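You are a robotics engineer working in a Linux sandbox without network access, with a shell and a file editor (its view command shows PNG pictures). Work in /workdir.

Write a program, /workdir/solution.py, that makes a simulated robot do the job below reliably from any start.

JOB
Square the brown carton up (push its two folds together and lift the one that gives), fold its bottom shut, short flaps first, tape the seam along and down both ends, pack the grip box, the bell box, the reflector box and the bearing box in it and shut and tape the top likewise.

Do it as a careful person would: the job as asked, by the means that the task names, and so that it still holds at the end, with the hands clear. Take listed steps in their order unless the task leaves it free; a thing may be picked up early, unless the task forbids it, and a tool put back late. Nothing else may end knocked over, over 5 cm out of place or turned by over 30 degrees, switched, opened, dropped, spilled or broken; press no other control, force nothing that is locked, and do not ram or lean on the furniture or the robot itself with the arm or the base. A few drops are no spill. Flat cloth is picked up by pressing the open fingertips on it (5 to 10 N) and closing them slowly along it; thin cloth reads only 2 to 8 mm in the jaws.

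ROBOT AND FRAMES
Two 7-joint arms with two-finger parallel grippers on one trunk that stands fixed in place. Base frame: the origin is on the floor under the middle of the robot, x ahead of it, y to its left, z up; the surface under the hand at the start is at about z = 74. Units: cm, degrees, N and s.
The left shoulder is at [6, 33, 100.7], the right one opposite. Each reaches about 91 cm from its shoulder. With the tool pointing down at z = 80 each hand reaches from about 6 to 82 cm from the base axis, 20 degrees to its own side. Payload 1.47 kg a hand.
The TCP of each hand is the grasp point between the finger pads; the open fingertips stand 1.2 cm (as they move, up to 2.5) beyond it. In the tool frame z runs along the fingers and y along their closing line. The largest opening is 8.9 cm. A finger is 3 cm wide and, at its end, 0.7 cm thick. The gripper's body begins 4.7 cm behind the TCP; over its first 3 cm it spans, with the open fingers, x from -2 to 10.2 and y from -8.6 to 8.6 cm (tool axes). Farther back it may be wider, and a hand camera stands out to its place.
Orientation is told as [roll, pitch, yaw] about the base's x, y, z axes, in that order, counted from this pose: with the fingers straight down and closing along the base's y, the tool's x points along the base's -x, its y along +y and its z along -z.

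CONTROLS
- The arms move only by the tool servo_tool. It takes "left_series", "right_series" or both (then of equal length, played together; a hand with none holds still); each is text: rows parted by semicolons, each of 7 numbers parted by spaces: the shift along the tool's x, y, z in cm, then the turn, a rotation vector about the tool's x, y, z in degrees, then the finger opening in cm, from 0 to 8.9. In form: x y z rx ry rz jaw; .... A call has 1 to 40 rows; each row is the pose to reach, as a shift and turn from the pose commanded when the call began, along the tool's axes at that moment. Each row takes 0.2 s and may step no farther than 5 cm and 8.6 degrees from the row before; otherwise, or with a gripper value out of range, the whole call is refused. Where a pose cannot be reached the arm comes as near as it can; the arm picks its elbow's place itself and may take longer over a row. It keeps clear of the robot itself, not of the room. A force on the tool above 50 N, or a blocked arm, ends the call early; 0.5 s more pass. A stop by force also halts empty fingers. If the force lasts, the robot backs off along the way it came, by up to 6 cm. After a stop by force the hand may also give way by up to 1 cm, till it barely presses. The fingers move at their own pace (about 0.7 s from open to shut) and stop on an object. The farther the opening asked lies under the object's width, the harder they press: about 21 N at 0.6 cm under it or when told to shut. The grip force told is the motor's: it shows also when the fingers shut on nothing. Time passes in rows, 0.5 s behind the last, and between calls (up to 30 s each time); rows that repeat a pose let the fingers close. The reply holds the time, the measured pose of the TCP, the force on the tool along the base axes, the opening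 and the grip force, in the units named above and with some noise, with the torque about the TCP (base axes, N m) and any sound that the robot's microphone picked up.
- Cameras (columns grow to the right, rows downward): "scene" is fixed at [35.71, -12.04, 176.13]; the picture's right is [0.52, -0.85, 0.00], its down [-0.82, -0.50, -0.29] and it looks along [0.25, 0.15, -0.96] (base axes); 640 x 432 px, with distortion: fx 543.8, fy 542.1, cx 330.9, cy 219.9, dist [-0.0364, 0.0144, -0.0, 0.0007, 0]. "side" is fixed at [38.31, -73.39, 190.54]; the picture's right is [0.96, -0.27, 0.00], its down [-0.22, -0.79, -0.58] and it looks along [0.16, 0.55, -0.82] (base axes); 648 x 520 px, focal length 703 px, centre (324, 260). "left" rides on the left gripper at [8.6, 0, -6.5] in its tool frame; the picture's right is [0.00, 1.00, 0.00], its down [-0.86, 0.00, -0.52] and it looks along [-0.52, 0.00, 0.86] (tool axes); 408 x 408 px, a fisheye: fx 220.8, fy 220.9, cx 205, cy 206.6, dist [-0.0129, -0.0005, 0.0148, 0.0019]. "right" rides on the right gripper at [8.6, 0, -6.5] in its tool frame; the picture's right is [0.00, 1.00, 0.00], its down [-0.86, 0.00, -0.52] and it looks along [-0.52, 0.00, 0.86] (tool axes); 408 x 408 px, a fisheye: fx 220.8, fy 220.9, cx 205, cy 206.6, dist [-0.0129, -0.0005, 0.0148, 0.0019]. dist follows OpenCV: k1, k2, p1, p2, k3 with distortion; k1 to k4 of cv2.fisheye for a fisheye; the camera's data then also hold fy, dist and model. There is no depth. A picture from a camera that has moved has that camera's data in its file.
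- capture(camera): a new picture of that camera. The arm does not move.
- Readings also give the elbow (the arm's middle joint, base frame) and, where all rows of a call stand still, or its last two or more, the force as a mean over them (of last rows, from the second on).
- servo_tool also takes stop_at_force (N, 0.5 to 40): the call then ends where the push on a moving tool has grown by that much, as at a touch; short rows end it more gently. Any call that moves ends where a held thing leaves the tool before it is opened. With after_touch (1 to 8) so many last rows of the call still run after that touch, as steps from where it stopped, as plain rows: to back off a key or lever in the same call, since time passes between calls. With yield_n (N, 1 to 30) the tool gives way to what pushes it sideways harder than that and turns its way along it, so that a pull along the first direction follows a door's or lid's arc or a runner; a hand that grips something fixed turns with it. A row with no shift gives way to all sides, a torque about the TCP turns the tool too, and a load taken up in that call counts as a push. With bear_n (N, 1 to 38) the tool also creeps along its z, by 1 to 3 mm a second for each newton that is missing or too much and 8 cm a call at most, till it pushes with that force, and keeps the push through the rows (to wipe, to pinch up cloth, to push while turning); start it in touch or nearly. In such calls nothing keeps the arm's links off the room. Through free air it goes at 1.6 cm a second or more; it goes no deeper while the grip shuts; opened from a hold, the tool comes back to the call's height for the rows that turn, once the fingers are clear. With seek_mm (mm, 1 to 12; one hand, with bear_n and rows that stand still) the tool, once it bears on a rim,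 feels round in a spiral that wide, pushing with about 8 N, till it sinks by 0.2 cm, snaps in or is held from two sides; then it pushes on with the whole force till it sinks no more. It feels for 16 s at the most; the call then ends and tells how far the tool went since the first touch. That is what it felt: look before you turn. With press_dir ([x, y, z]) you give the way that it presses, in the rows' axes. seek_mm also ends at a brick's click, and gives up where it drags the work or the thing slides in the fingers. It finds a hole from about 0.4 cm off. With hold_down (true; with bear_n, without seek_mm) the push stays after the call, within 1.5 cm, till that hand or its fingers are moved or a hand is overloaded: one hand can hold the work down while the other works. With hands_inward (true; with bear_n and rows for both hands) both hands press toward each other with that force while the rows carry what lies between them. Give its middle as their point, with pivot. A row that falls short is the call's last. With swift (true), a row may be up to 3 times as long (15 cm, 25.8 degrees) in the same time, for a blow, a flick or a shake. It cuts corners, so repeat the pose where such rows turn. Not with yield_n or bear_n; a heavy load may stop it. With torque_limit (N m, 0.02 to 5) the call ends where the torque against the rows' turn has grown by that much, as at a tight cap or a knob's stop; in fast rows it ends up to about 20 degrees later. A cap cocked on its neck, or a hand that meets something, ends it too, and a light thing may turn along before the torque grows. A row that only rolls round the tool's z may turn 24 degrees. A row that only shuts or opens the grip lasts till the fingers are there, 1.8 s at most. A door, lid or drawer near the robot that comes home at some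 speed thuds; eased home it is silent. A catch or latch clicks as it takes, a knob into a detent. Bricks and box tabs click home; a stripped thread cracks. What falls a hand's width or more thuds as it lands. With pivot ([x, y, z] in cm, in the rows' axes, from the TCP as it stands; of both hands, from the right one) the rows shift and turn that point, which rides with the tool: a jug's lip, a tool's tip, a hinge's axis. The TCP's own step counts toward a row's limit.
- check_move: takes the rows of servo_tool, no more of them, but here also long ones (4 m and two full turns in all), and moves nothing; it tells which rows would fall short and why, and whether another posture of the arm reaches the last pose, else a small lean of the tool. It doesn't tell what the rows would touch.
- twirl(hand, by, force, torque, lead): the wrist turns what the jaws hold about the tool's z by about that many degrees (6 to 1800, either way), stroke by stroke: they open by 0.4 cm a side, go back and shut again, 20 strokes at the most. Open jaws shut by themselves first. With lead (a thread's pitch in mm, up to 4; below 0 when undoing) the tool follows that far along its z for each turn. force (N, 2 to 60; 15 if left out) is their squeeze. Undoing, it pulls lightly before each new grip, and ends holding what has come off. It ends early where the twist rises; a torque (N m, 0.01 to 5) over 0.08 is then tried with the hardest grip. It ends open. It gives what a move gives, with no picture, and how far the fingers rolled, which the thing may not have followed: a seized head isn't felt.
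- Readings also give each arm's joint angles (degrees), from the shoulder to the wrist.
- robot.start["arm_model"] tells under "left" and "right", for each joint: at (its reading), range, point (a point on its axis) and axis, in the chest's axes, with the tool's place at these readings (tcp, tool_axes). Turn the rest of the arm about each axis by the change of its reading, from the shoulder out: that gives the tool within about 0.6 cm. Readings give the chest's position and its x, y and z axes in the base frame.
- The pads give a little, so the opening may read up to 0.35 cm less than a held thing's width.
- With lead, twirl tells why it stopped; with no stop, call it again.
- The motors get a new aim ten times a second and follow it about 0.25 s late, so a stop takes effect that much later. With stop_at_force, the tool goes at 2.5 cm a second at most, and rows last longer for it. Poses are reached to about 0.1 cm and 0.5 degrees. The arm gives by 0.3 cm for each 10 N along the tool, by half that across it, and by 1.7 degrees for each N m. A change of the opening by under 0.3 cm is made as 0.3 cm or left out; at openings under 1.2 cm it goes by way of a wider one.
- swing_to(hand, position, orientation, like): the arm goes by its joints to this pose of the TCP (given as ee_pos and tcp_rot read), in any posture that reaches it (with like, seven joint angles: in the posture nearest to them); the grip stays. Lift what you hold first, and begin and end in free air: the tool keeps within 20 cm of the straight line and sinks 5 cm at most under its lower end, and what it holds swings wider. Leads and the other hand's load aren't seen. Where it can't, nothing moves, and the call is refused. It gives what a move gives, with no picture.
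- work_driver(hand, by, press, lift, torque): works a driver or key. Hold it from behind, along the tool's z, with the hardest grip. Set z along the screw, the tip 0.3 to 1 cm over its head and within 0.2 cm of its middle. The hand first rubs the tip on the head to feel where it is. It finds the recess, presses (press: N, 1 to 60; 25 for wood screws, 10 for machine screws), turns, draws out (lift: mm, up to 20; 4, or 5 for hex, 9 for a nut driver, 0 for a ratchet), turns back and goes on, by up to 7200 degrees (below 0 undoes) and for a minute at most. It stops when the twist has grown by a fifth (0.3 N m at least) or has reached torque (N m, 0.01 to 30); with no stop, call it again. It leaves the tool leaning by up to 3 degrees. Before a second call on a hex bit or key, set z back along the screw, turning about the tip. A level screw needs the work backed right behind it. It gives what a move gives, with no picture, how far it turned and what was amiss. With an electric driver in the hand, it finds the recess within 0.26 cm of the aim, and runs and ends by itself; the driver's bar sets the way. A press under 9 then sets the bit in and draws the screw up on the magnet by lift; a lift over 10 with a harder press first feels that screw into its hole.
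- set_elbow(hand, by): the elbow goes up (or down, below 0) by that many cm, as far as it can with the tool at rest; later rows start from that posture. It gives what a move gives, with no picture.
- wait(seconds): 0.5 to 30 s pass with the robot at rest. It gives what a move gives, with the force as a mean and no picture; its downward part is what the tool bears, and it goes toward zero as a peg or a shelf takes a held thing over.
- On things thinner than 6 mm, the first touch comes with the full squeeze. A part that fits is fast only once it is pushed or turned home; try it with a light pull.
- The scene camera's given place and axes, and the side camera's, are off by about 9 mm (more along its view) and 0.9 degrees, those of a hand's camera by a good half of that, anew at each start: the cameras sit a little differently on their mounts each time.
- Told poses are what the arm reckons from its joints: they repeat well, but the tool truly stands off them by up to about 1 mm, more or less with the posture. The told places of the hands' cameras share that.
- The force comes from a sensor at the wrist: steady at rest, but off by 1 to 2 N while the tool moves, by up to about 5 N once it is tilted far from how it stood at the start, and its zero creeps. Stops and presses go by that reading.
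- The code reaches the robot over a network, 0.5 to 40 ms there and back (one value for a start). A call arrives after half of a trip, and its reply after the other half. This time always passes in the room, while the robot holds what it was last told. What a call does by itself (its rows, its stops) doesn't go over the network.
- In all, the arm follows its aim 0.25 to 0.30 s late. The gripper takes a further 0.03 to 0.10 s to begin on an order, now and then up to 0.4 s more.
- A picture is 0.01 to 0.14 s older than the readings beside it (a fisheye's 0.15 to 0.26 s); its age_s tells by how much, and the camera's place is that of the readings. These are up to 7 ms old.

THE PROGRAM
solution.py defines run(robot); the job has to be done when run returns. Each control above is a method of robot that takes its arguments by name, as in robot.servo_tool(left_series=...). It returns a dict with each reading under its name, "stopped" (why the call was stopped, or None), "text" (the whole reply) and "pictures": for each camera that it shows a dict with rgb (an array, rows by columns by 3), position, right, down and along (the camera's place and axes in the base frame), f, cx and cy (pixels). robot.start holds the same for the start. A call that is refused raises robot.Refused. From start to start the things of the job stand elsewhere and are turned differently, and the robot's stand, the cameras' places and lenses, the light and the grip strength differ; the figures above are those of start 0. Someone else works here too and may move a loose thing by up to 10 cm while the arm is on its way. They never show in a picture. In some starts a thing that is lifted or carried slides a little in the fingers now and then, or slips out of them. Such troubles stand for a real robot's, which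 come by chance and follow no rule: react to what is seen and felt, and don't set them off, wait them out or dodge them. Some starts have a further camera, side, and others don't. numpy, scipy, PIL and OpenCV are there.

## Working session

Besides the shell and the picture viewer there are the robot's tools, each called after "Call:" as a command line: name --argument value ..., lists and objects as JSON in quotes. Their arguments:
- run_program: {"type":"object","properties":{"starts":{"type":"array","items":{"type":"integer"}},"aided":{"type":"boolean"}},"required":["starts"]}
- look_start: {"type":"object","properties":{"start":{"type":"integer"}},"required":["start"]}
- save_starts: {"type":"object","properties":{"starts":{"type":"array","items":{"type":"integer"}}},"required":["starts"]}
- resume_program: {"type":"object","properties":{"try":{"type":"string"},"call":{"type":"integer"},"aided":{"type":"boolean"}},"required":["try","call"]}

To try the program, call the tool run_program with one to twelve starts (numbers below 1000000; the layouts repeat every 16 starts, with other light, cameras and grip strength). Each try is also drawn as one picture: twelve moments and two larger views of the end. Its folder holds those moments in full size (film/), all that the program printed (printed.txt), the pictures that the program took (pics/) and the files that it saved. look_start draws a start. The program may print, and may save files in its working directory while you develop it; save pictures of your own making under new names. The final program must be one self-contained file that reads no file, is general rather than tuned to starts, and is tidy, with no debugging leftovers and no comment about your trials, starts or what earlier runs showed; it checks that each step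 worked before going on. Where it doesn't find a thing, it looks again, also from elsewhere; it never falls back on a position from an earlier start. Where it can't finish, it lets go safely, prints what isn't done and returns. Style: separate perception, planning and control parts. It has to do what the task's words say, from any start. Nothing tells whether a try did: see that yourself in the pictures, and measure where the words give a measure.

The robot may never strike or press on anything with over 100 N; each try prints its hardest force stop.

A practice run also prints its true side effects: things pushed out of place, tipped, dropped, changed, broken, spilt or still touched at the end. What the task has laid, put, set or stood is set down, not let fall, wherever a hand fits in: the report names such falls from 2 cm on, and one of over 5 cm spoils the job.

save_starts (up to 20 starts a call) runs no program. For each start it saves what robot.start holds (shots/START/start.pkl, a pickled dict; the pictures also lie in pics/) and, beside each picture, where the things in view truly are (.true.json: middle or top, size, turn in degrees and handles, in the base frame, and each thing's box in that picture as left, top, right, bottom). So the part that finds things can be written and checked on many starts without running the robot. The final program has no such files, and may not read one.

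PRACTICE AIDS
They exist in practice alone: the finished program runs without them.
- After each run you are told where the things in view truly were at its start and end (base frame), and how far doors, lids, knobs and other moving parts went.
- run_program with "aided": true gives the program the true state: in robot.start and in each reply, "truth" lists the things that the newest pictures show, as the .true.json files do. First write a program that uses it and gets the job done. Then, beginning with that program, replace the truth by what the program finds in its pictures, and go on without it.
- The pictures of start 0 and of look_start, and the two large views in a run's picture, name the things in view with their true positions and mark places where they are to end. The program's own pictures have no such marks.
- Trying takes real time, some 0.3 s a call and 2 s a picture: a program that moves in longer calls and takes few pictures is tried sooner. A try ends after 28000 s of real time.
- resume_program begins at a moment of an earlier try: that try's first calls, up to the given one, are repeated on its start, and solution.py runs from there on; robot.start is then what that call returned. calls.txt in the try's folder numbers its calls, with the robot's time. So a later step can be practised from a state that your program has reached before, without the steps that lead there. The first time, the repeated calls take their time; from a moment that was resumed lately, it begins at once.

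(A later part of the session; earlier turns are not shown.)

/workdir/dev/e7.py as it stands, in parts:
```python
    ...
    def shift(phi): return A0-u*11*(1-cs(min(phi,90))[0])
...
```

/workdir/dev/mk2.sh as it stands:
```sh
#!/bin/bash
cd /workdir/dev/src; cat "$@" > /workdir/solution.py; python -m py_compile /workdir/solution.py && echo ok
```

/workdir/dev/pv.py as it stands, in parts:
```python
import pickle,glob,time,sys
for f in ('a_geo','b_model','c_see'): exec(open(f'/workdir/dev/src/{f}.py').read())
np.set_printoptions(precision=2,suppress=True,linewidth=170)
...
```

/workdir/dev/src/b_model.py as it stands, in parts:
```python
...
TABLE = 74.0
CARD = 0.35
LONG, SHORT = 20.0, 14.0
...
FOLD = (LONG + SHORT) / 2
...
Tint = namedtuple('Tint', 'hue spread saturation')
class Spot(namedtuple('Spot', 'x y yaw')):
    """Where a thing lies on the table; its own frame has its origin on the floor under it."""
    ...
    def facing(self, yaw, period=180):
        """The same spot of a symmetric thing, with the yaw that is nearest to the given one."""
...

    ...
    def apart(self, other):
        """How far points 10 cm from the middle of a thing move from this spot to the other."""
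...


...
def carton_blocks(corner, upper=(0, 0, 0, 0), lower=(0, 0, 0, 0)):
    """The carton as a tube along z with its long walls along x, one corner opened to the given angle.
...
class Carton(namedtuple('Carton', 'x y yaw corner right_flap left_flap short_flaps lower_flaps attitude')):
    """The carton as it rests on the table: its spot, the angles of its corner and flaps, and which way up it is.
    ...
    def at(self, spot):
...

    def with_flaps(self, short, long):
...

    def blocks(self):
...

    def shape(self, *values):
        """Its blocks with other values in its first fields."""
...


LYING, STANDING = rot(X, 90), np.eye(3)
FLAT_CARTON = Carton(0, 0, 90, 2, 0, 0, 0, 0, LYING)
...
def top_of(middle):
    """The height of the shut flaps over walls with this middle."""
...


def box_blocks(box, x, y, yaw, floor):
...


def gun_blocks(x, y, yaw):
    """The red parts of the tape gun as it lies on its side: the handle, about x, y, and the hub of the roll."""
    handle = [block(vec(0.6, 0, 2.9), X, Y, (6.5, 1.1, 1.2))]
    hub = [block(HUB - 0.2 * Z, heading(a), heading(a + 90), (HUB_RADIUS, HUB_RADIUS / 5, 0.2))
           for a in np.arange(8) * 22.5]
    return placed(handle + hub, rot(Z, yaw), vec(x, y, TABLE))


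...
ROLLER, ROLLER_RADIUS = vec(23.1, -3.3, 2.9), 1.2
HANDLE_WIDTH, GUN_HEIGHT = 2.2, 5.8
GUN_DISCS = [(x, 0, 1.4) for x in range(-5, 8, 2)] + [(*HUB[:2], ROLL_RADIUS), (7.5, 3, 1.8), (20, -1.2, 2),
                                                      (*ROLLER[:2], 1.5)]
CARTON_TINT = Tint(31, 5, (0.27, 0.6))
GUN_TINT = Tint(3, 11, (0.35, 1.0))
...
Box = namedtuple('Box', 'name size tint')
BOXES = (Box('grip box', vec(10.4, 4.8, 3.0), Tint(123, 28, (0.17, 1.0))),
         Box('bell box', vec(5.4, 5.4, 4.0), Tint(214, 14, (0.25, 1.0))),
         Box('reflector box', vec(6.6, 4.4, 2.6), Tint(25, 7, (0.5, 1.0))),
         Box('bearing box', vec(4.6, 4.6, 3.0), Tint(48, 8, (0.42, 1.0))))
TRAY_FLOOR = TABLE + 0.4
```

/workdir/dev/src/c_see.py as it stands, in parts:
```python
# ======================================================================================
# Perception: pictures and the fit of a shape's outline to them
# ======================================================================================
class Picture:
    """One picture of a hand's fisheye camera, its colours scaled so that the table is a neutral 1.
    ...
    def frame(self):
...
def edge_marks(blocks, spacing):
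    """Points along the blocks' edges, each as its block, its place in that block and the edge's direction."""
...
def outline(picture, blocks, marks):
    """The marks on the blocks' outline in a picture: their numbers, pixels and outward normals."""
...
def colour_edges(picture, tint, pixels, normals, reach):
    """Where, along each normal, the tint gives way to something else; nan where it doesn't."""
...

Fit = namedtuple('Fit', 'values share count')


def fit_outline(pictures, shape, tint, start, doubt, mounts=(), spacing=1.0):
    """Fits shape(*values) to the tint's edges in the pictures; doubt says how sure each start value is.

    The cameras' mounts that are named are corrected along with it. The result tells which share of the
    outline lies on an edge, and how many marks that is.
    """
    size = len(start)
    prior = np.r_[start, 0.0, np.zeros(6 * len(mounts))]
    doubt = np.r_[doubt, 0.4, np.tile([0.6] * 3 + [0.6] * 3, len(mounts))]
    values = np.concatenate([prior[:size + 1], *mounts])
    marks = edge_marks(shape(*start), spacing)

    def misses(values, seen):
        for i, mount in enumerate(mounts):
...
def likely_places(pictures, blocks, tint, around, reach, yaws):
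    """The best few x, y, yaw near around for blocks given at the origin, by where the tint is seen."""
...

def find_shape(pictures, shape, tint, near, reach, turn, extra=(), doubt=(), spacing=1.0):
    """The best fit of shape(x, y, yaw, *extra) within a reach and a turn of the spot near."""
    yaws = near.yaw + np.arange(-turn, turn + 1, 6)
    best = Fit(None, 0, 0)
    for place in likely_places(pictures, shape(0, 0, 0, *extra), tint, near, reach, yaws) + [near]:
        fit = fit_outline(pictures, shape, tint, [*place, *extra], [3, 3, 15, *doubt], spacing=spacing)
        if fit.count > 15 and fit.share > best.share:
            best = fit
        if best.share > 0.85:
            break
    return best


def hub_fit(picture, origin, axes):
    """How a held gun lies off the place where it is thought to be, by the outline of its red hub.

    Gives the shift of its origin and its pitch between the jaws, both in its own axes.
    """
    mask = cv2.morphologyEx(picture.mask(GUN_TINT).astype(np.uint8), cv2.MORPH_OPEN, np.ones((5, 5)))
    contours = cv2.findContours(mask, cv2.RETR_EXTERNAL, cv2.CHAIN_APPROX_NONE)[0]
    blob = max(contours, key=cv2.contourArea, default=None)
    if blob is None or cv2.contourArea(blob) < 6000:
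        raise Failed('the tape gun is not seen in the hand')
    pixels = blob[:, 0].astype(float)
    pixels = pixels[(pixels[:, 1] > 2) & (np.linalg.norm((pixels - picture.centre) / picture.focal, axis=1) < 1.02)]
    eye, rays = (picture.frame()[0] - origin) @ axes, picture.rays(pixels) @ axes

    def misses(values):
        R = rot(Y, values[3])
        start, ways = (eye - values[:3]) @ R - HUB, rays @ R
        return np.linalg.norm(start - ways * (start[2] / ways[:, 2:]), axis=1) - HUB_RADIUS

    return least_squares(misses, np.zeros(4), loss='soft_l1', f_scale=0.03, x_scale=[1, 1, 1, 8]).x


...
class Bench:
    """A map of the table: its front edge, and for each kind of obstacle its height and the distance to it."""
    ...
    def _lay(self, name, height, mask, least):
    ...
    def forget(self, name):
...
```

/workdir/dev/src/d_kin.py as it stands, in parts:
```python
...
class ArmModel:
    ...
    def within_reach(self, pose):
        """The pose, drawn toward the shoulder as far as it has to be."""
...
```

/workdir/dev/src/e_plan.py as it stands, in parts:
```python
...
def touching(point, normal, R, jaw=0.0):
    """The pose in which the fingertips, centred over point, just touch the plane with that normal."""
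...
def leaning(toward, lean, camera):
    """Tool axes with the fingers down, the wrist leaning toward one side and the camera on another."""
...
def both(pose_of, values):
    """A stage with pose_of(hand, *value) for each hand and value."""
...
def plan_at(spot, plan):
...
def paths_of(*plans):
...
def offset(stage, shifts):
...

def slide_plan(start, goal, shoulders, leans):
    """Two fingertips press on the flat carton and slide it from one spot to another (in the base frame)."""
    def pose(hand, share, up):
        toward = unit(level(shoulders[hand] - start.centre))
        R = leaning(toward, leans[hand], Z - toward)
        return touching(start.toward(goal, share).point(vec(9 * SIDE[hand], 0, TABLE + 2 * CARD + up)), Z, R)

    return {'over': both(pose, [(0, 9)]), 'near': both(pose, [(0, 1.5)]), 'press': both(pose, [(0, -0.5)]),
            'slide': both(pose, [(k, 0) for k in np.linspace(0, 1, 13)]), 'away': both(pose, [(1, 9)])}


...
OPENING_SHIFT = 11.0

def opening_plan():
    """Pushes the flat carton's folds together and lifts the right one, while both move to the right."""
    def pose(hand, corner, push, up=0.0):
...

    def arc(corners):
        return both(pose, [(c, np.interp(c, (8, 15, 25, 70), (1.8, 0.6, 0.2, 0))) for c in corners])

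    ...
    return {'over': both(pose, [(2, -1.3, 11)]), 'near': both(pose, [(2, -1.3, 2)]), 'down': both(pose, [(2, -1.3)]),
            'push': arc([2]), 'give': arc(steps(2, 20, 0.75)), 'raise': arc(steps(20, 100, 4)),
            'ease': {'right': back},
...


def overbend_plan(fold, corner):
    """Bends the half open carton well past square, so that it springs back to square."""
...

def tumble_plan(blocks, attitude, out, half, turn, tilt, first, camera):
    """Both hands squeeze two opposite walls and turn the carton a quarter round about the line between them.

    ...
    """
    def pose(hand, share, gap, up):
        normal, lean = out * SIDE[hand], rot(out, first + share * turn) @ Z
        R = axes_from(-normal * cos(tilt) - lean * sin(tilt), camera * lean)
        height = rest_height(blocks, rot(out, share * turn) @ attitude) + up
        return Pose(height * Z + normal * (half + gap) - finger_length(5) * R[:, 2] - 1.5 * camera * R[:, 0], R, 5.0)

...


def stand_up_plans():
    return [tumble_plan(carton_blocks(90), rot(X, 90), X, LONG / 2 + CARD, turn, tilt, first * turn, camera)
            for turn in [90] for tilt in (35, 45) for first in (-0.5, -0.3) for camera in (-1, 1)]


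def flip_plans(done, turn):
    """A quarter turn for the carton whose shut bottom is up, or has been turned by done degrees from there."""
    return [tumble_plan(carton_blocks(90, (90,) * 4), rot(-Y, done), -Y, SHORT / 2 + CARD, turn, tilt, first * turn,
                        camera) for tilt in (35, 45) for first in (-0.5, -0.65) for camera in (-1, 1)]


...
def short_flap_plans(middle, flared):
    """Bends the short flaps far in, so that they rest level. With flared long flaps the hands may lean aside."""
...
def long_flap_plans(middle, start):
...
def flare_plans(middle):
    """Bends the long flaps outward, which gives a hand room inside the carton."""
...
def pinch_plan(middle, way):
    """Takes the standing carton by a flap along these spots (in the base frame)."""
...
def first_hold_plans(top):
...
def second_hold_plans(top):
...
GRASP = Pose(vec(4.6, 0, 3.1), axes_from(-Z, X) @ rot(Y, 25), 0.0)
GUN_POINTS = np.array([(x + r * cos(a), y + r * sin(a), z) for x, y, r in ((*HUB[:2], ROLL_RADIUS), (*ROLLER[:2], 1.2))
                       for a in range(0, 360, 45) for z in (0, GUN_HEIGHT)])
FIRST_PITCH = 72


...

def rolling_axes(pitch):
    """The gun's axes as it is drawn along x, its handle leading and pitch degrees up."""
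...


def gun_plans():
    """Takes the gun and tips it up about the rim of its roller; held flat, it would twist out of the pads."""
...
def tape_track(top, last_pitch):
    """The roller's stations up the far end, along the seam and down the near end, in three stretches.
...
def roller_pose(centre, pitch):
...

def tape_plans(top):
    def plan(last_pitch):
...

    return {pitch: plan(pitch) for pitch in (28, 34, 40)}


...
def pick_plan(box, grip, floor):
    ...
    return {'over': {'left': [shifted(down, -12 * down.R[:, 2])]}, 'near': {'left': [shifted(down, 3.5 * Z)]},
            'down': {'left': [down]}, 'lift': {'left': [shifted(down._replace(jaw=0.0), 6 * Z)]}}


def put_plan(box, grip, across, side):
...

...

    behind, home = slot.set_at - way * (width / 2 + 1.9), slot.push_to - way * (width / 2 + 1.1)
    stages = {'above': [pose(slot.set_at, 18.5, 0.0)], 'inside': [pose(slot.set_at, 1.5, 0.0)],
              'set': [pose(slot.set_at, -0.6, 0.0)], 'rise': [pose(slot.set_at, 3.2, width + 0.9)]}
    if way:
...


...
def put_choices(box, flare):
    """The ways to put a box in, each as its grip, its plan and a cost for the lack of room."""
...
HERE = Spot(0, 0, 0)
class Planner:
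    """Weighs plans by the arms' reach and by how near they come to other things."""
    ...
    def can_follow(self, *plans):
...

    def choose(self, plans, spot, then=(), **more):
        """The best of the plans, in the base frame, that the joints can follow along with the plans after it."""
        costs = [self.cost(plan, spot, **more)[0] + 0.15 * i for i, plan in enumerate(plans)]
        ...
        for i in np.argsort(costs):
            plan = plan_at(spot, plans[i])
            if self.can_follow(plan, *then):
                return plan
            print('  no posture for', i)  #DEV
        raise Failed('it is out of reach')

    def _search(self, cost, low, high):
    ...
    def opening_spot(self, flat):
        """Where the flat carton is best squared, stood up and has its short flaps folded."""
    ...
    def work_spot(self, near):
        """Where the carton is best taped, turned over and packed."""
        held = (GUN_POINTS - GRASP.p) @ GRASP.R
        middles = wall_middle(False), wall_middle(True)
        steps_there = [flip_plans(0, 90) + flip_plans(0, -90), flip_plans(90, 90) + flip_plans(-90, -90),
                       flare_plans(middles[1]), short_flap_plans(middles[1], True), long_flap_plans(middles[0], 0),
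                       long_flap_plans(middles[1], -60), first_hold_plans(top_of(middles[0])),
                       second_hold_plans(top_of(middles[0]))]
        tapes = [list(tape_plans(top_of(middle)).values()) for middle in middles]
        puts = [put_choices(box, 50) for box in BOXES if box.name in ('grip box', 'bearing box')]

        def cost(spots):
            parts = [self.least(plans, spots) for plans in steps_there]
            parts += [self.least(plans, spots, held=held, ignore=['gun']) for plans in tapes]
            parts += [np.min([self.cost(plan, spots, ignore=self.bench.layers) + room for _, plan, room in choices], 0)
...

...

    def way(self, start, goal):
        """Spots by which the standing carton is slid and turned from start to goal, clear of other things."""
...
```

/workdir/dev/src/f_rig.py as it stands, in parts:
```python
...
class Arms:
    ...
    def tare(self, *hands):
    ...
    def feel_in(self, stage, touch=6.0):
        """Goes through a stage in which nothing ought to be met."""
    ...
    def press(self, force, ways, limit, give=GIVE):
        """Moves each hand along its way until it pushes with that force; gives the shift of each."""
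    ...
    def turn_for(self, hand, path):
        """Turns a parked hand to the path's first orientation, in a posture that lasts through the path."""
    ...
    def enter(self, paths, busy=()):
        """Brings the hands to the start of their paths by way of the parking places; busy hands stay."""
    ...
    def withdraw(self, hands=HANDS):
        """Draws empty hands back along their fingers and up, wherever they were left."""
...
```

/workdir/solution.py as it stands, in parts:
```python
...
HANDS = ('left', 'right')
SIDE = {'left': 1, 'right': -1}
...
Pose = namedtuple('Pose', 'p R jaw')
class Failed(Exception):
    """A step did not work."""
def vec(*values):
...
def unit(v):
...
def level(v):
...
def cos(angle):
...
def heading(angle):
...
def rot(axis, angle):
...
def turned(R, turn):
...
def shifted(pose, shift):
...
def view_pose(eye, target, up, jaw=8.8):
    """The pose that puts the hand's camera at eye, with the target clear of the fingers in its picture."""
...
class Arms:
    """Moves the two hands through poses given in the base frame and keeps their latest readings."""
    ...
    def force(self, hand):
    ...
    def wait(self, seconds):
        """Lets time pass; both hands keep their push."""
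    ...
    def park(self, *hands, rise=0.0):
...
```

```bash
cd /workdir/dev/src; python - <<'E'
def sub(f,a,b):
    s=open(f).read(); assert a in s,(f,a); open(f,'w').write(s.replace(a,b,1))
s=open('c_see.py').read()
a=s.index('def find_shape('); b=s.index('def hub_fit(')
s=s[:a]+'''def best_fit(fits):
    return max(fits, key=lambda fit: fit.count * fit.share ** 2)


def find_shape(pictures, shape, tint, near, reach, turn, extra=(), doubt=(), spacing=1.0):
    """The best fit of shape(x, y, yaw, *extra) within a reach and a turn of the spot near."""
    def fit_from(place):
        return fit_outline(pictures, shape, tint, [*place, *extra], [3, 3, 15, *doubt], spacing=spacing)

    fits = [fit_from(near)]
    if not fits[0].is_sure(0.8):
        yaws = near.yaw + np.arange(-turn, turn + 1, 6)
        for place in likely_places(pictures, shape(0, 0, 0, *extra), tint, near, reach, yaws):
            fits.append(fit_from(place))
            if fits[-1].is_sure(0.8):
                break
    return best_fit(fits)


def fit_carton(pictures, guess, reach=12, turn=36):
    flaps = 12 if guess.attitude is STANDING else 0.01
    return find_shape(pictures, guess.shape, CARTON_TINT, guess.spot, reach, turn, guess[3:6], (12, flaps, flaps))


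def fit_gun(pictures, near, reach=12, turn=48):
    return find_shape(pictures, gun_blocks, GUN_TINT, near, reach, turn, spacing=0.5)


def fit_box(pictures, box, near, floor, reach=12):
    return find_shape(pictures, lambda *spot: box_blocks(box, *spot, floor), box.tint, near, reach, 90, spacing=0.5)


'''+s[b:]
s=s.replace('''Fit = namedtuple('Fit', 'values share count')
''','''class Fit(namedtuple('Fit', 'values share count')):
    """The values fitted, the share of the outline that then lies on an edge, and how many marks that is."""

    @property
    def spot(self):
        return Spot(*self.values[:3])

    def is_sure(self, share):
        return self.share > share and self.count > 15
''')
s=s.replace('''    The cameras' mounts that are named are corrected along with it. The result tells which share of the
    outline lies on an edge, and how many marks that is.
''','''    The cameras' mounts that are named are corrected along with it.
''')
open('c_see.py','w').write(s)

sub('e_plan.py','''def opening_plan():
    """Pushes''','''def opening_plan(squeeze=1.8):
    """Pushes''')
sub('e_plan.py','np.interp(c, (8, 15, 25, 70), (1.8, 0.6, 0.2, 0))','np.interp(c, (8, 15, 25, 70), (squeeze, 0.6, 0.2, 0))')
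sub('e_plan.py',"""            'push': arc([2]), 'give'""","""            'push': both(pose, [(2, 1.0)]), 'give'""")
sub('e_plan.py','''def slide_plan(start, goal, shoulders, leans):
    """Two fingertips press on the flat carton and slide it from one spot to another (in the base frame)."""
    def pose(hand, share, up):
        toward = unit(level(shoulders[hand] - start.centre))
        R = leaning(toward, leans[hand], Z - toward)
        return touching(start.toward(goal, share).point(vec(9 * SIDE[hand], 0, TABLE + 2 * CARD + up)), Z, R)

    return {'over': both(pose, [(0, 9)]), 'near': both(pose, [(0, 1.5)]), 'press': both(pose, [(0, -0.5)]),
            'slide': both(pose, [(k, 0) for k in np.linspace(0, 1, 13)]), 'away': both(pose, [(1, 9)])}
''','''def slide_plans(start, goal):
    """Two fingertips press on the flat carton and slide it from one spot to another (in the base frame)."""
    def plan(lean):
        def pose(hand, share, up):
            toward = heading(180 - 25 * SIDE[hand])
            point = start.toward(goal, share).point(vec(10 * SIDE[hand], 0, TABLE + 2 * CARD + up))
            return touching(point, Z, leaning(toward, lean, -toward))

        return {'over': both(pose, [(0, 11)]), 'near': both(pose, [(0, 1.5)]), 'press': both(pose, [(0, 0)]),
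                'slide': both(pose, [(k, 0) for k in np.linspace(0, 1, 13)]), 'away': both(pose, [(1, 9)])}

    return [plan(lean) for lean in (10, 22, 34)]
''')
sub('e_plan.py','''def flip_plans(done, turn):
    """A quarter turn for the carton whose shut bottom is up, or has been turned by done degrees from there."""
    return [tumble_plan(carton_blocks(90, (90,) * 4), rot(-Y, done), -Y, SHORT / 2 + CARD, turn, tilt, first * turn,
                        camera) for tilt in (35, 45) for first in (-0.5, -0.65) for camera in (-1, 1)]
''','''ON_END = rot(-Y, 90)


def flip_plans(attitude):
    """A quarter turn for the carton with one end shut; on its way, its open end points to the robot."""
    return [tumble_plan(carton_blocks(90, (90,) * 4), attitude, -Y, SHORT / 2 + CARD, tilt, first, camera)
            for tilt in (35, 45) for first in (-45, -60, -30) for camera in (-1, 1)]
''')
sub('e_plan.py','''    return [tumble_plan(carton_blocks(90), rot(X, 90), X, LONG / 2 + CARD, turn, tilt, first * turn, camera)
            for turn in [90] for tilt in (35, 45) for first in (-0.5, -0.3) for camera in (-1, 1)]''','''    return [tumble_plan(carton_blocks(90), LYING, X, LONG / 2 + CARD, tilt, first, camera)
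            for tilt in (35, 45) for first in (-45, -27) for camera in (-1, 1)]''')
sub('e_plan.py','def tumble_plan(blocks, attitude, out, half, turn, tilt, first, camera):','def tumble_plan(blocks, attitude, out, half, tilt, first, camera):')
sub('e_plan.py','rot(out, first + share * turn) @ Z','rot(out, first + share * 90) @ Z')
sub('e_plan.py','rot(out, share * turn) @ attitude','rot(out, share * 90) @ attitude')
sub('e_plan.py','''[flip_plans(0, 90) + flip_plans(0, -90), flip_plans(90, 90) + flip_plans(-90, -90),
                       flare_plans''','''[flip_plans(STANDING), flip_plans(ON_END),
                       flare_plans''')
sub('e_plan.py','''            'down': {'left': [down]}, 'lift': {'left': [shifted(down._replace(jaw=0.0), 6 * Z)]}}''','''            'down': {'left': [down]}, 'lift': {'left': [shifted(down._replace(jaw=0.0), up * Z) for up in (3, 19)]}}''')
sub('e_plan.py','''    stages = {'above': [pose(slot.set_at, 18.5, 0.0)], 'inside': [pose(slot.set_at, 1.5, 0.0)],
              'set': [pose(slot.set_at, -0.6, 0.0)], 'rise': [pose(slot.set_at, 3.2, width + 0.9)]}''','''    stages = {'above': [pose(slot.set_at, 18.5, 0.0)], 'set': [pose(slot.set_at, -0.8, 0.0)],
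              'rise': [pose(slot.set_at, 3.2, width + 0.9)]}''')
sub('e_plan.py','''    def way(self, start, goal):''','''    def packing(self, box, spot, floor, carton):
        """The plans to pick a box up and to put it in the carton, with a grip that suits both."""
        spots = [spot._replace(yaw=spot.yaw + turn) for turn in range(0, 360, 90 if box.size[0] == box.size[1] else 180)]
        options = []
        for grip, put, room in put_choices(box, -max(carton.left_flap, carton.right_flap)):
            pick, cost = pick_plan(box, grip, floor), room + self.cost(put, carton.spot, ignore=self.bench.layers)[0]
            costs = cost + self.cost(pick, spots, ignore=['tray', box.name])
            options += [(cost, plan_at(spot, pick), put) for cost, spot in zip(costs, spots)]
        for cost, pick, put in sorted(options, key=lambda option: option[0])[:30]:
            put = plan_at(carton.spot, put)
            if self.can_follow(pick, put):
                print('  packing cost', round(cost, 1))  #DEV
                return pick, put
        raise Failed('it is out of reach')

    def way(self, start, goal):''')
sub('b_model.py','''TRAY_FLOOR =''','''TRAY_FLOOR =''')
sub('b_model.py','''def gun_blocks(''','''def box_discs(box):
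    length, width, _ = box.size
    return [(x, y, 1.0) for x in np.linspace(1 - length / 2, length / 2 - 1, 9)
            for y in np.linspace(1 - width / 2, width / 2 - 1, 4)]


def gun_blocks(''')
sub('b_model.py','''         Box('bell box', vec(5.4, 5.4, 4.0), Tint(214, 14, (0.25, 1.0))),
         Box('reflector box', vec(6.6, 4.4, 2.6), Tint(25, 7, (0.5, 1.0))),
         Box('bearing box', vec(4.6, 4.6, 3.0), Tint(48, 8, (0.42, 1.0))))''','''         Box('bearing box', vec(4.6, 4.6, 3.0), Tint(48, 8, (0.42, 1.0))),
         Box('reflector box', vec(6.6, 4.4, 2.6), Tint(25, 7, (0.5, 1.0))),
         Box('bell box', vec(5.4, 5.4, 4.0), Tint(214, 14, (0.25, 1.0))))''')
E
cat > g_eyes.py <<'E'


# ======================================================================================
# Control: looking
# ======================================================================================

class Eyes:
    """Takes pictures with the hands' cameras, from one place after another till a thing is found."""

    def __init__(self, arms):
        self.arms = arms
        self.mounts = {hand: np.zeros(6) for hand in HANDS}

    def picture(self, hand):
        data = self.arms.robot.capture(camera=hand)['pictures'][hand]
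        DEV.shot(hand, data, self)  #DEV
        return Picture(data, self.mounts[hand])

    def look(self, **poses):
        self.arms.enter({hand: [self.arms.models[hand].within_reach(pose)] for hand, pose in poses.items()})
        return [self.picture(hand) for hand in poses]

    def look_round(self, target, hands):
        """Pictures of a place, each time from elsewhere."""
        for angle, out, up in ((125, 20, 28), (150, 24, 38), (95, 18, 42)):
            yield self.look(**{hand: view_pose(target + out * heading(angle * SIDE[hand]) + up * Z, target, Z)
                               for hand in hands})

    def overviews(self):
        """Pictures of the whole table, each time from elsewhere."""
        for ahead, up, aside in ((52, 46, 0), (45, 52, 10), (50, 50, -10)):
            yield self.look(**{hand: view_pose(vec(ahead, y + aside, TABLE + up), vec(58, y + aside, TABLE), X)
                               for hand, y in (('left', 10), ('right', -36))})

    def calibrate(self, carton, pictures):
        """Finds how the cameras sit on the hands, from pictures of the flat carton with the wrists turned."""
        target = carton.spot.point(TABLE * Z)
        for hand, model in self.arms.models.items():
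            toward = unit(level(target - model.shoulder))
            back = np.clip(np.linalg.norm(level(target - model.shoulder)) - 56, 0, 30)
            poses = [view_pose(target - toward * (back + more) + aside * np.cross(Z, toward) + up * Z, target,
                               rot(Z, turn) @ toward)
                     for turn, more, aside, up in ((-65, 6, 8, 30), (0, 0, 0, 26), (65, 10, -8, 38))]
            self.arms.enter({hand: [model.within_reach(pose) for pose in poses]})
            for pose in poses:
                self.arms.move(4.5, 8, rest=2, **{hand: model.within_reach(pose)})
                pictures = pictures + [self.picture(hand)]
        fit = fit_outline(pictures, carton.shape, CARTON_TINT, carton[:3], [3, 3, 10], list(self.mounts.values()))
        print('  calibrated', fit, self.mounts)  #DEV
        if not fit.is_sure(0.8):
            for mount in self.mounts.values():
                mount[:] = 0
            raise Failed('the pictures of the carton do not agree')
        return carton.at(fit.spot), pictures

    def find_carton(self, guesses):
        """The carton as it is now, starting from the guess that suits the pictures best."""
        target = guesses[0].spot.point(Z * guesses[0].blocks()[0].centre[2])
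        for n, pictures in enumerate(self.look_round(target, HANDS)):
            fits = [fit_carton(pictures, guess, 12 + 6 * n, 36 + 27 * n) for guess in guesses]
            fit = best_fit(fits)
            guess = next(guess for guess, other in zip(guesses, fits) if other is fit)
            print('  carton', *[f'{np.round(f.values, 1)} {f.share:.2f} {f.count}' for f in fits], sep='\n     ')  #DEV
            DEV.carton(guess, fit, pictures)  #DEV
            if fit.is_sure(0.7):
                return Carton(*fit.values, *guess[6:]).at(fit.spot.facing(guess.yaw))
        raise Failed('the carton is not found')

    def find(self, name, hand, near, fit_in):
        """The spot of a small thing; fit_in(pictures, reach) looks for it."""
        pictures = []
        for n, more in enumerate(self.look_round(near.point(Z * (TABLE + 2)), [hand])):
            pictures = pictures[-1:] + more
            fit = fit_in(pictures, 12 + 12 * n)
            print('  find', name, np.round(fit.values, 1), round(fit.share, 2), fit.count, DEV.true(name))  #DEV
            if fit.is_sure(0.6):
                return fit.spot
        raise Failed(f'the {name} is not found')

    def confirm(self, hands, spot, fit_in, period=180):
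        """Makes sure, from where the hands now are, that a thing has not been moved from its spot."""
        fit = fit_in([self.picture(hand) for hand in hands])
        print('  confirm', np.round(np.subtract(fit.spot.facing(spot.yaw, period), spot), 1), round(fit.share, 2), fit.count)  #DEV
        if fit.is_sure(0.6) and spot.apart(fit.spot.facing(spot.yaw, period)) > 2:
            raise Failed('it has been moved')
E
cat > h_gun.py <<'E'


# ======================================================================================
# Control: the tape gun
# ======================================================================================

class TapeGun:
    """Takes the tape gun with the right hand, rolls it along a track and lays it down where it was."""

    STICKS_AT = 4.4

    def __init__(self, arms, eyes, plan):
        self.arms, self.eyes, self.plan = arms, eyes, plan
        self.as_grasped, self.slip = None, np.zeros(4)
        self.zeros, self.shift = {}, np.zeros(3)

    @property
    def is_held(self):
        return self.arms.aim['right'].jaw == 0 and -0.6 < self.arms.width('right') - HANDLE_WIDTH < 1.5

    def _seen(self):
        picture, hand = self.eyes.picture('right'), self.arms.pose('right')
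        axes = hand.R @ GRASP.R.T
        return hub_fit(picture, hand.p - axes @ GRASP.p, axes)

    def gauge(self):
        """Measures how the gun has slid and turned between the pads."""
        if not self.is_held:
            raise Failed('the tape gun has slipped out of the hand')
        self.slip = (self._seen() - self.as_grasped) * [1, 0, 1, 1]
        print('  slip', np.round(self.slip, 2), 'grasp', np.round(self.as_grasped, 2), DEV.gun(self.arms))  #DEV

    def move(self, poses, stride=2.0, twist=5.0, **options):
        """Moves the hand so that the gun comes where it would with no slip at these poses."""
        return self.arms.move(stride, twist, right=[slipped(pose, self.slip) for pose in poses], **options)

    def take(self):
        self.arms.move(**self.plan['near'])
        self.arms.feel_in(self.plan['down'])
        self.arms.grip(right=0.0)
        if not self.is_held:
            raise Failed('the handle is not between the fingers')
        self.arms.wait(0.4)
        self.as_grasped = self._seen()
        self.move(self.plan['tip']['right'] + self.plan['away']['right'], rest=2)
        self.gauge()

    def put_back(self):
        if self.is_held and self.as_grasped is not None:
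            self.move(self.plan['away']['right'], rest=2)
            with contextlib.suppress(Failed):
                self.gauge()
            self.move(self.plan['tip']['right'][::-1], 1.0, rest=2)
            print('  laid', self.arms.load('right'))  #DEV
        if self.arms.aim['right'].jaw == 0:
            self.arms.grip(right=5.0)
        self.arms.move(1.5, right=shifted(self.arms.aim['right'], -12 * self.arms.aim['right'].R[:, 2]))

    def weigh(self, poses, pitches):
        """Reads the force in free air at each pitch, since the sensor's zero changes with it."""
        for pose, pitch in zip(poses, pitches):
            self.move([pose], rest=4)
            self.zeros[pitch] = self.arms.force('right')

    def _load(self, pitch):
        pitches = sorted(self.zeros)
        return self.arms.force('right') - [np.interp(pitch, pitches, part)
                                           for part in zip(*map(self.zeros.get, pitches))]

    def roll(self, spot, stations):
        """Rolls through the stations, going on from each only when the roller presses hard enough there."""
        for station in stations:
            give = roller_give(station.pitch)
            for _ in range(6):
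                centre = station.centre + self.shift - give @ station.normal * station.push
                self.move([spot.pose(roller_pose(centre, station.pitch))], 0.7, 3.0, rest=3)
                load = self._load(station.pitch) @ rot(Z, spot.yaw)
                felt = load @ station.normal
                print('    roll', np.round(station.centre[::2], 1), round(station.pitch), 'F', np.round(load, 1), 'n %.1f' % felt, 'shift', np.round(self.shift[::2], 2), 'w', self.arms.width('right'), self.arms.sounds, 'L', np.round(self.arms.load('left'), 1), DEV.roller(self, spot)); self.arms.sounds = []  #DEV
                lack = np.clip(station.push - felt, -3, 3)
                self.shift -= station.normal * 0.7 * lack * (station.normal @ give @ station.normal)
                if felt > self.STICKS_AT:
                    break
                if np.abs(self.shift).max() > 2 or not self.is_held:
                    raise Failed('the roller does not meet the carton')
            else:
                raise Failed('the roller does not press on the carton')
E
python - <<'E'
def sub(f,a,b):
    s=open(f).read(); assert a in s,(f,a); open(f,'w').write(s.replace(a,b,1))
sub('e_plan.py','''def rolling_axes(pitch):''','''def slipped(pose, slip):
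    """The hand's pose that makes up for the gun's slip: its shift and its pitch, in its own axes."""
    wanted = pose.R @ GRASP.R.T
    axes = wanted @ rot(Y, -slip[3])
    return Pose(pose.p - wanted @ GRASP.p + axes @ (GRASP.p - slip[:3]), axes @ GRASP.R, pose.jaw)


def rolling_axes(pitch):''')
sub('e_plan.py','''def tape_plans(top):''','''def roller_give(pitch):
    """How far the arm lets the roller give for each newton; most of it is the wrist's turning."""
    across = np.cross(Y, rolling_axes(pitch) @ (ROLLER - GRASP.p))
    return 0.03 * np.eye(3) + 5e-4 * np.outer(across, across)


def tape_plans(top):''')
sub('e_plan.py','''    return {pitch: plan(pitch) for pitch in (28, 34, 40)}''','''    return [plan(pitch) for pitch in LAST_PITCHES]''')
sub('e_plan.py','FIRST_PITCH = 72\n','FIRST_PITCH, LAST_PITCHES = 72, (28, 34, 40)\nHELD_GUN = (GUN_POINTS - GRASP.p) @ GRASP.R\n')
sub('e_plan.py','''        held = (GUN_POINTS - GRASP.p) @ GRASP.R
''','')
sub('e_plan.py','list(tape_plans(top_of(middle)).values())','tape_plans(top_of(middle))')
sub('e_plan.py',"held=held, ignore=['gun']","held=HELD_GUN, ignore=['tape gun']")
sub('e_plan.py','''    def choose(self, plans, spot, then=(), **more):
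        """The best of the plans, in the base frame, that the joints can follow along with the plans after it."""''','''    def rank(self, plans, spot, then=(), **more):
        """The number of the best of the plans that the joints can follow, along with the plans after it."""''')
sub('e_plan.py','''            plan = plan_at(spot, plans[i])
            if self.can_follow(plan, *then):
                return plan
            print('  no posture for', i)  #DEV
        raise Failed('it is out of reach')
''','''            if self.can_follow(plan_at(spot, plans[i]), *then):
                return i
            print('  no posture for', i)  #DEV
        raise Failed('it is out of reach')

    def choose(self, plans, spot, **more):
        """The best of the plans, in the base frame."""
        return plan_at(spot, plans[self.rank(plans, spot, **more)])
''')
E
cat > i_job.py <<'E'


# ======================================================================================
# The job
# ======================================================================================

class Job:
    """The steps of the job. Each is repeated, after a new look at the carton, until its test holds."""

    def __init__(self, robot):
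        self.arms = Arms(robot)
        self.eyes = Eyes(self.arms)
        self.bench = self.planner = self.carton = self.work_spot = None
        self.guesses, self.spots, self.taped = (), {}, set()

    def steps(self):
        """Each step as its name, its test, its action and how often it may be tried."""
        def folded(carton):
            return min(carton.left_flap, carton.right_flap) > 25

        def shutting(end):
            return [(f'fold the short {end} flaps', lambda carton: carton.short_flaps > 0, self.fold_short_flaps, 3),
                    (f'fold the long {end} flaps', folded, self.fold_long_flaps, 4),
                    (f'tape the {end}', lambda _: end in self.taped, lambda: self.tape(end), 4)]

        bottom, top = shutting('bottom'), shutting('top')
        return [('find the things', lambda carton: carton is not None, self.survey, 3),
                ('square the carton up', lambda carton: carton.corner > 82, self.square_up, 8),
                ('stand the carton up', lambda carton: carton.attitude is STANDING, self.stand_up, 3),
                bottom[0], ('turn the carton lengthwise', self.is_at_work_spot, self.drag, 3), *bottom[1:],
                ('turn the carton over', lambda carton: carton.lower_flaps > 0, self.turn_over, 5),
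                ('spread the top flaps', lambda carton: max(carton.left_flap, carton.right_flap) < -35, self.flare, 3),
                *[(f'pack the {box.name}', lambda _, box=box: box.name not in self.spots,
                   lambda box=box: self.pack(box), 5) for box in BOXES],
                *top]

    def run(self):
        steps = self.steps()
        for n, (name, *step) in enumerate(steps):
            if DEV.skip(self, n, name): continue  #DEV
            try:
                self.achieve(name, *step)
            except Failed as why:
                print(f'Stopped: {why}. Not done: {", ".join(name for name, *_ in steps[n:])}.')
                break
        else:
            print('The carton is packed and taped.')
        self.arms.withdraw()

    def achieve(self, name, test, action, tries):
        for _ in range(tries):
            if test(self.observe()):
                return
            try:
                action()
            except Failed as why:
                print(f'Trying to {name}: {why}.')
                DEV.failed(self)  #DEV
                self.arms.withdraw()
        if not test(self.observe()):
            raise Failed(f'could not {name}')

    def observe(self):
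        """The carton; it is looked for anew after each action that may have changed it."""
        if self.guesses:
            self.carton, self.guesses = self.eyes.find_carton(self.guesses), ()
        return self.carton

    def approach(self, plan, *outcomes):
        """Brings the hands over the carton for a plan, after which it may be as in one of the outcomes."""
        self.guesses = (self.carton,)
        paths = paths_of(plan)
        self.arms.enter(paths)
        self.confirm_carton(paths)
        self.arms.tare(*paths)
        self.guesses = (*outcomes, self.carton)

    def confirm_carton(self, hands):
        self.eyes.confirm(hands, self.carton.spot, lambda pictures: fit_carton(pictures, self.carton))

    def note(self, name, spot, height, discs):
        self.spots[name] = spot
        self.bench.note(name, height, spot, discs)

    def survey(self):
        for pictures in self.eyes.overviews():
            fit = fit_carton(pictures, FLAT_CARTON.at(Spot(60, -15, 90)), 35, 90)
            print('  survey', fit)  #DEV
            if fit.is_sure(0.4):
                break
        else:
            raise Failed('the carton is not found')
        carton, pictures = self.eyes.calibrate(FLAT_CARTON.at(fit.spot.facing(90)), pictures)
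        self.bench = Bench(pictures[:2], carton.spot)
        self.planner = Planner(self.arms.models, self.bench)
        fit = fit_gun(pictures[1:2], Spot(55, -45, 0), 30, 180)
        self.note('tape gun', fit.spot if fit.is_sure(0.6) else self.find_gun(Spot(55, -45, 0)), GUN_HEIGHT, GUN_DISCS)
        for box in BOXES:
            near = Spot(62, 15, 0)
            fit = fit_box(pictures[:1] + pictures[2:5], box, near, TRAY_FLOOR, 30)
            print('  ', box.name, fit, DEV.true(box.name))  #DEV
            self.note(box.name, fit.spot if fit.is_sure(0.5) else self.find_box(box, near), box.size[2] + 0.4,
                      box_discs(box))
        self.carton = carton
        DEV.carton(carton, None, pictures[:2])  #DEV

    def find_gun(self, near):
        return self.eyes.find('tape gun', 'right', near, lambda pictures, reach: fit_gun(pictures, near, reach, 180))

    def find_box(self, box, near):
        return self.eyes.find(box.name, 'left', near,
                              lambda pictures, reach: fit_box(pictures, box, near, TRAY_FLOOR, reach))

    def square_up(self):
        if self.carton.corner > 15:
            return self.overbend()
        goal = self.planner.opening_spot(self.carton.spot)
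        return self.open_up() if goal == self.carton.spot else self.slide(goal)

    def slide(self, goal):
        plan = self.planner.choose(slide_plans(self.carton.spot, goal), HERE)
        self.approach(plan, self.carton.at(goal))
        self.arms.feel_in(plan['near'])
        self.arms.move(0.5, rest=3, **plan['press'])
        shifts = self.arms.press(9, dict.fromkeys(HANDS, -Z), 1.5, 0.035)
        self.arms.move(0.8, rest=2, **offset(plan['slide'], shifts))
        print('    slid', self.arms.load('left'), self.arms.load('right'))  #DEV
        self.arms.move(1.5, **plan['away'])

    def open_up(self):
        spot, arms = self.carton.spot, self.arms
        plan = self.planner.choose([opening_plan()], spot)
        half_open = spot.point(X * (FOLD - OPENING_SHIFT - LONG / 2 - SHORT / 2 * cos(30)))
        self.approach(plan, self.carton._replace(x=half_open[0], y=half_open[1], corner=30))
        arms.move(**plan['near'])
        arms.feel_in(plan['down'], 9)
        arms.move(0.3, rest=3, **plan['push'])
        shifts = arms.press(25, {hand: -SIDE[hand] * heading(spot.yaw) for hand in HANDS}, 2.0)
        plan = plan_at(spot, opening_plan(1.0 + np.linalg.norm(shifts['left'] - shifts['right']) / 2))
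        arms.move(rest=2, **plan['give'])
        print('    gave', arms.load('left'), arms.load('right'))  #DEV
        if np.linalg.norm(arms.load('right')) > 18:
            raise Failed('the fold does not give')
        arms.move(**plan['raise'])
        print('    raised', arms.load('left'), arms.load('right'))  #DEV
        arms.move(**plan['ease'])
        arms.move(**plan['away'])

    def overbend(self):
        carton, arms = self.carton, self.arms
        fold = LONG / 2 + SHORT / 2 * cos(carton.corner)
        plan = self.planner.choose([overbend_plan(fold, carton.corner)], carton.spot)
        square = carton.spot.point(X * (fold - LONG / 2))
        self.approach(plan, carton._replace(x=square[0], y=square[1], corner=90))
        arms.move(**plan['near'])
        arms.feel_in(plan['down'], 9)
        for stage in ('raise', 'leave', 'bend'):
            arms.move(1.5, **plan[stage])
            print('   ', stage, arms.load('left'), arms.load('right'))  #DEV
        arms.wait(15)
        arms.move(**plan['ease'])
        arms.move(**plan['away'])

    def tumble(self, plans, outcome):
        """Squeezes the carton between both hands and turns it a quarter round."""
        plan, arms = self.planner.choose(plans, self.carton.spot), self.arms
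        self.approach(plan, outcome)
        arms.feel_in(plan['near'])
        arms.move(0.4, rest=3, **plan['squeeze'])
        print('    squeeze', arms.load('left'), arms.load('right'))  #DEV
        if np.linalg.norm(arms.load('left') - arms.load('right')) < 4:
            arms.move(**plan['near'])
            raise Failed('the carton is not between the hands')
        arms.move(1.5, **plan['turn'])
        print('    turned', arms.load('left'), arms.load('right'))  #DEV
        arms.move(0.25, rest=1, **plan['lower'])
        arms.move(0.5, **plan['loose'])
        arms.move(**plan['away'])

    def stand_up(self):
        self.tumble(stand_up_plans(), self.carton._replace(attitude=STANDING, corner=90))

    def turn_over(self):
        carton = self.carton
        if carton.attitude is STANDING:
            self.tumble(flip_plans(STANDING), carton._replace(attitude=ON_END))
        else:
            self.tumble(flip_plans(ON_END), carton.with_flaps(0, 0)._replace(attitude=STANDING, lower_flaps=90))

    def bend_flaps(self, plans, outcome, hold, jam=None):
        """Bends two flaps, holds them there so that they take a set, and lets them come back."""
        plan, arms = self.planner.choose(plans, self.carton.spot), self.arms
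        self.approach(plan, outcome)
        arms.feel_in(plan['near'])
        jammed = arms.move(rest=2, touch=jam, **plan['fold'])
        print('    folded', jammed, arms.load('left'), arms.load('right'))  #DEV
        if jammed:
            arms.move(1.0, **plan['near'])
            arms.move(**plan['over'])
            return False
        arms.wait(hold)
        arms.move(**plan['ease'])
        arms.move(**plan['away'])
        return True

    def fold_short_flaps(self):
        carton = self.carton
        flared = max(carton.left_flap, carton.right_flap) < -25
        self.bend_flaps(short_flap_plans(carton.middle, flared), carton._replace(short_flaps=88), 20)

    def fold_long_flaps(self):
        carton = self.carton
        plans = long_flap_plans(carton.middle, min(carton.left_flap, carton.right_flap, 0))
        if not self.bend_flaps(plans, carton.with_flaps(88, 50), 15, jam=14):
            print('The long flaps catch on the short ones, which are bent down again.')
            self.observe()
            self.fold_short_flaps()

    def flare(self):
        self.bend_flaps(flare_plans(self.carton.middle), self.carton.with_flaps(0, -60), 10)

    def is_at_work_spot(self, carton):
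        return self.work_spot is not None and carton.spot.apart(self.work_spot) < 2.5

    def drag(self):
        """Takes the standing carton by a long flap and slides it to the spot where it is taped and packed."""
        carton, arms = self.carton, self.arms
        self.work_spot = self.work_spot or self.planner.work_spot(carton.spot)
        plan = self.planner.choose([pinch_plan(carton.middle, self.planner.way(carton.spot, self.work_spot))], HERE)
        self.approach(plan, carton.at(self.work_spot))
        arms.feel_in(plan['down'])
        arms.grip(right=0.0)
        print('    pinch', arms.width('right'))  #DEV
        try:
            if arms.width('right') < 0.15:
                raise Failed('the flap is not between the fingers')
            arms.move(1.0, 4, rest=2, **plan['slide'])
        finally:
            arms.grip(right=4.5)
        arms.move(**plan['away'])

    def tape(self, end):
        carton, planner, arms = self.carton, self.planner, self.arms
        spot, top = carton.spot, top_of(carton.middle)
        gun_spot = self.find_gun(self.spots['tape gun'])
        self.note('tape gun', gun_spot, GUN_HEIGHT, GUN_DISCS)
        plans = tape_plans(top)
        choice = planner.rank(plans, spot, held=HELD_GUN, ignore=['tape gun'])
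        plan, last_pitch = plan_at(spot, plans[choice]), LAST_PITCHES[choice]
        taking = planner.choose(gun_plans(), gun_spot, then=[plan], held=HELD_GUN, ignore=['tape gun'])
        second_hold = planner.choose(second_hold_plans(top), spot)
        first_hold = planner.choose(first_hold_plans(top), spot, then=[second_hold])
        self.guesses = (carton,)
        arms.park()
        arms.turn_for('left', paths_of(first_hold, second_hold)['left'])
        arms.enter(paths_of(taking, plan))
        self.eyes.confirm(['right'], gun_spot, lambda pictures: fit_gun(pictures, gun_spot), 360)
        arms.tare('right')
        gun = TapeGun(arms, self.eyes, taking)
        try:
            gun.take()
            arms.move(4.5, 8, rest=2, **first_hold['over'])
            self.confirm_carton(['left'])
            gun.weigh(plan['beside']['right'], (last_pitch, FIRST_PITCH))
            gun.gauge()
            self.guesses = (carton.with_flaps(90, 90), carton)
            first, seam, last = tape_track(top, last_pitch)
            self.hold_down(first_hold, 15)
            gun.move(plan['near']['right'])
            gun.roll(spot, first)
            self.let_up(first_hold)
            gun.roll(spot, seam)
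            self.hold_down(second_hold, 15)
            gun.roll(spot, last)
            gun.move(plan['away']['right'][:2], 1.0)
            self.let_up(second_hold)
            gun.move(plan['away']['right'][2:])
            self.taped.add(end)
        except Failed:
            arms.withdraw(['left'])
            if gun.is_held and gun.zeros:
                gun.move([shifted(arms.aim['right'], 9 * Z)], 1.0)
            raise
        finally:
            gun.put_back()

    def hold_down(self, plan, force):
        arms = self.arms
        arms.move(4.5, 8, rest=2, **plan['over'])
        arms.tare('left')
        arms.move(**plan['near'])
        arms.move(0.5, rest=3, **plan['press'])
        arms.press(force, {'left': -Z}, 2.5)

    def let_up(self, plan):
        self.arms.move(1.0, **plan['near'])
        self.arms.move(**plan['away'])
        self.arms.park(['left'])

    def pack(self, box):
        arms, width = self.arms, box.size[1]
        spot = self.find_box(box, self.spots[box.name])
        self.note(box.name, spot, box.size[2] + 0.4, box_discs(box))
        pick, put = self.planner.packing(box, spot, TRAY_FLOOR, self.carton)
        arms.enter(paths_of(pick, put))
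        self.eyes.confirm(['left'], spot, lambda pictures: fit_box(pictures, box, spot, TRAY_FLOOR),
                          90 if box.size[0] == width else 180)
        arms.move(**pick['near'])
        arms.feel_in(pick['down'])

        def check_grip():
            print('    width', arms.width('left'))  #DEV
            if abs(arms.width('left') - width) > 0.6:
                raise Failed('it is not between the fingers')

        try:
            arms.grip(left=0.0)
            check_grip()
            arms.move(2.0, **pick['lift'])
            check_grip()
            arms.move(rest=2, **put['above'])
            check_grip()
            self.guesses = (self.carton,)
            self.confirm_carton(['left'])
            touched = arms.move(1.0, touch=4, **put['set'])
            print('    set', touched, arms.pose('left').p - put['set']['left'][0].p, arms.width('left'))  #DEV
            if arms.pose('left').p[2] > put['set']['left'][0].p[2] + 3:
                arms.move(**put['above'])
                raise Failed('it met something on its way down')
        except Failed:
            if arms.width('left') > 1 and arms.pose('left').p[2] > TABLE + 12:
                arms.move(left=pick['lift']['left'][::-1])
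                arms.move(1.0, touch=4, left=shifted(pick['lift']['left'][0], -3.5 * Z))
            arms.grip(left=width + 2.4)
            raise
        arms.grip(left=put['rise']['left'][0].jaw)
        del self.spots[box.name]
        self.bench.forget(box.name)
        arms.move(1.0, **put['rise'])
        if 'push' in put:
            arms.grip(left=0.0)
            arms.move(1.5, **put['behind'])
            arms.feel_in(put['lower'])
            pushed = arms.move(0.6, touch=6, **put['push'])
            print('    pushed', pushed, arms.pose('left').p - put['push']['left'][0].p)  #DEV
            arms.move(1.5, **put['back'])
        arms.move(2.0, **put['away'])


def run(robot):
    DEV.begin(robot)  #DEV
    Job(robot).run()
E
cat > z_dev.py <<'E'


import pickle, zlib, base64, time, os, traceback
np.set_printoptions(precision=2, suppress=True, linewidth=170)
RESUME = None
STOP = 99
class Dev:
    def begin(s, robot):
        s.robot, s.calls, s.T, s.n, s.ns, s.ncart = robot, 0, {}, 0, 0, 0
        s.blob = pickle.loads(zlib.decompress(base64.b64decode(RESUME))) if RESUME else None
        if s.blob:
            s.calls = s.blob['calls']
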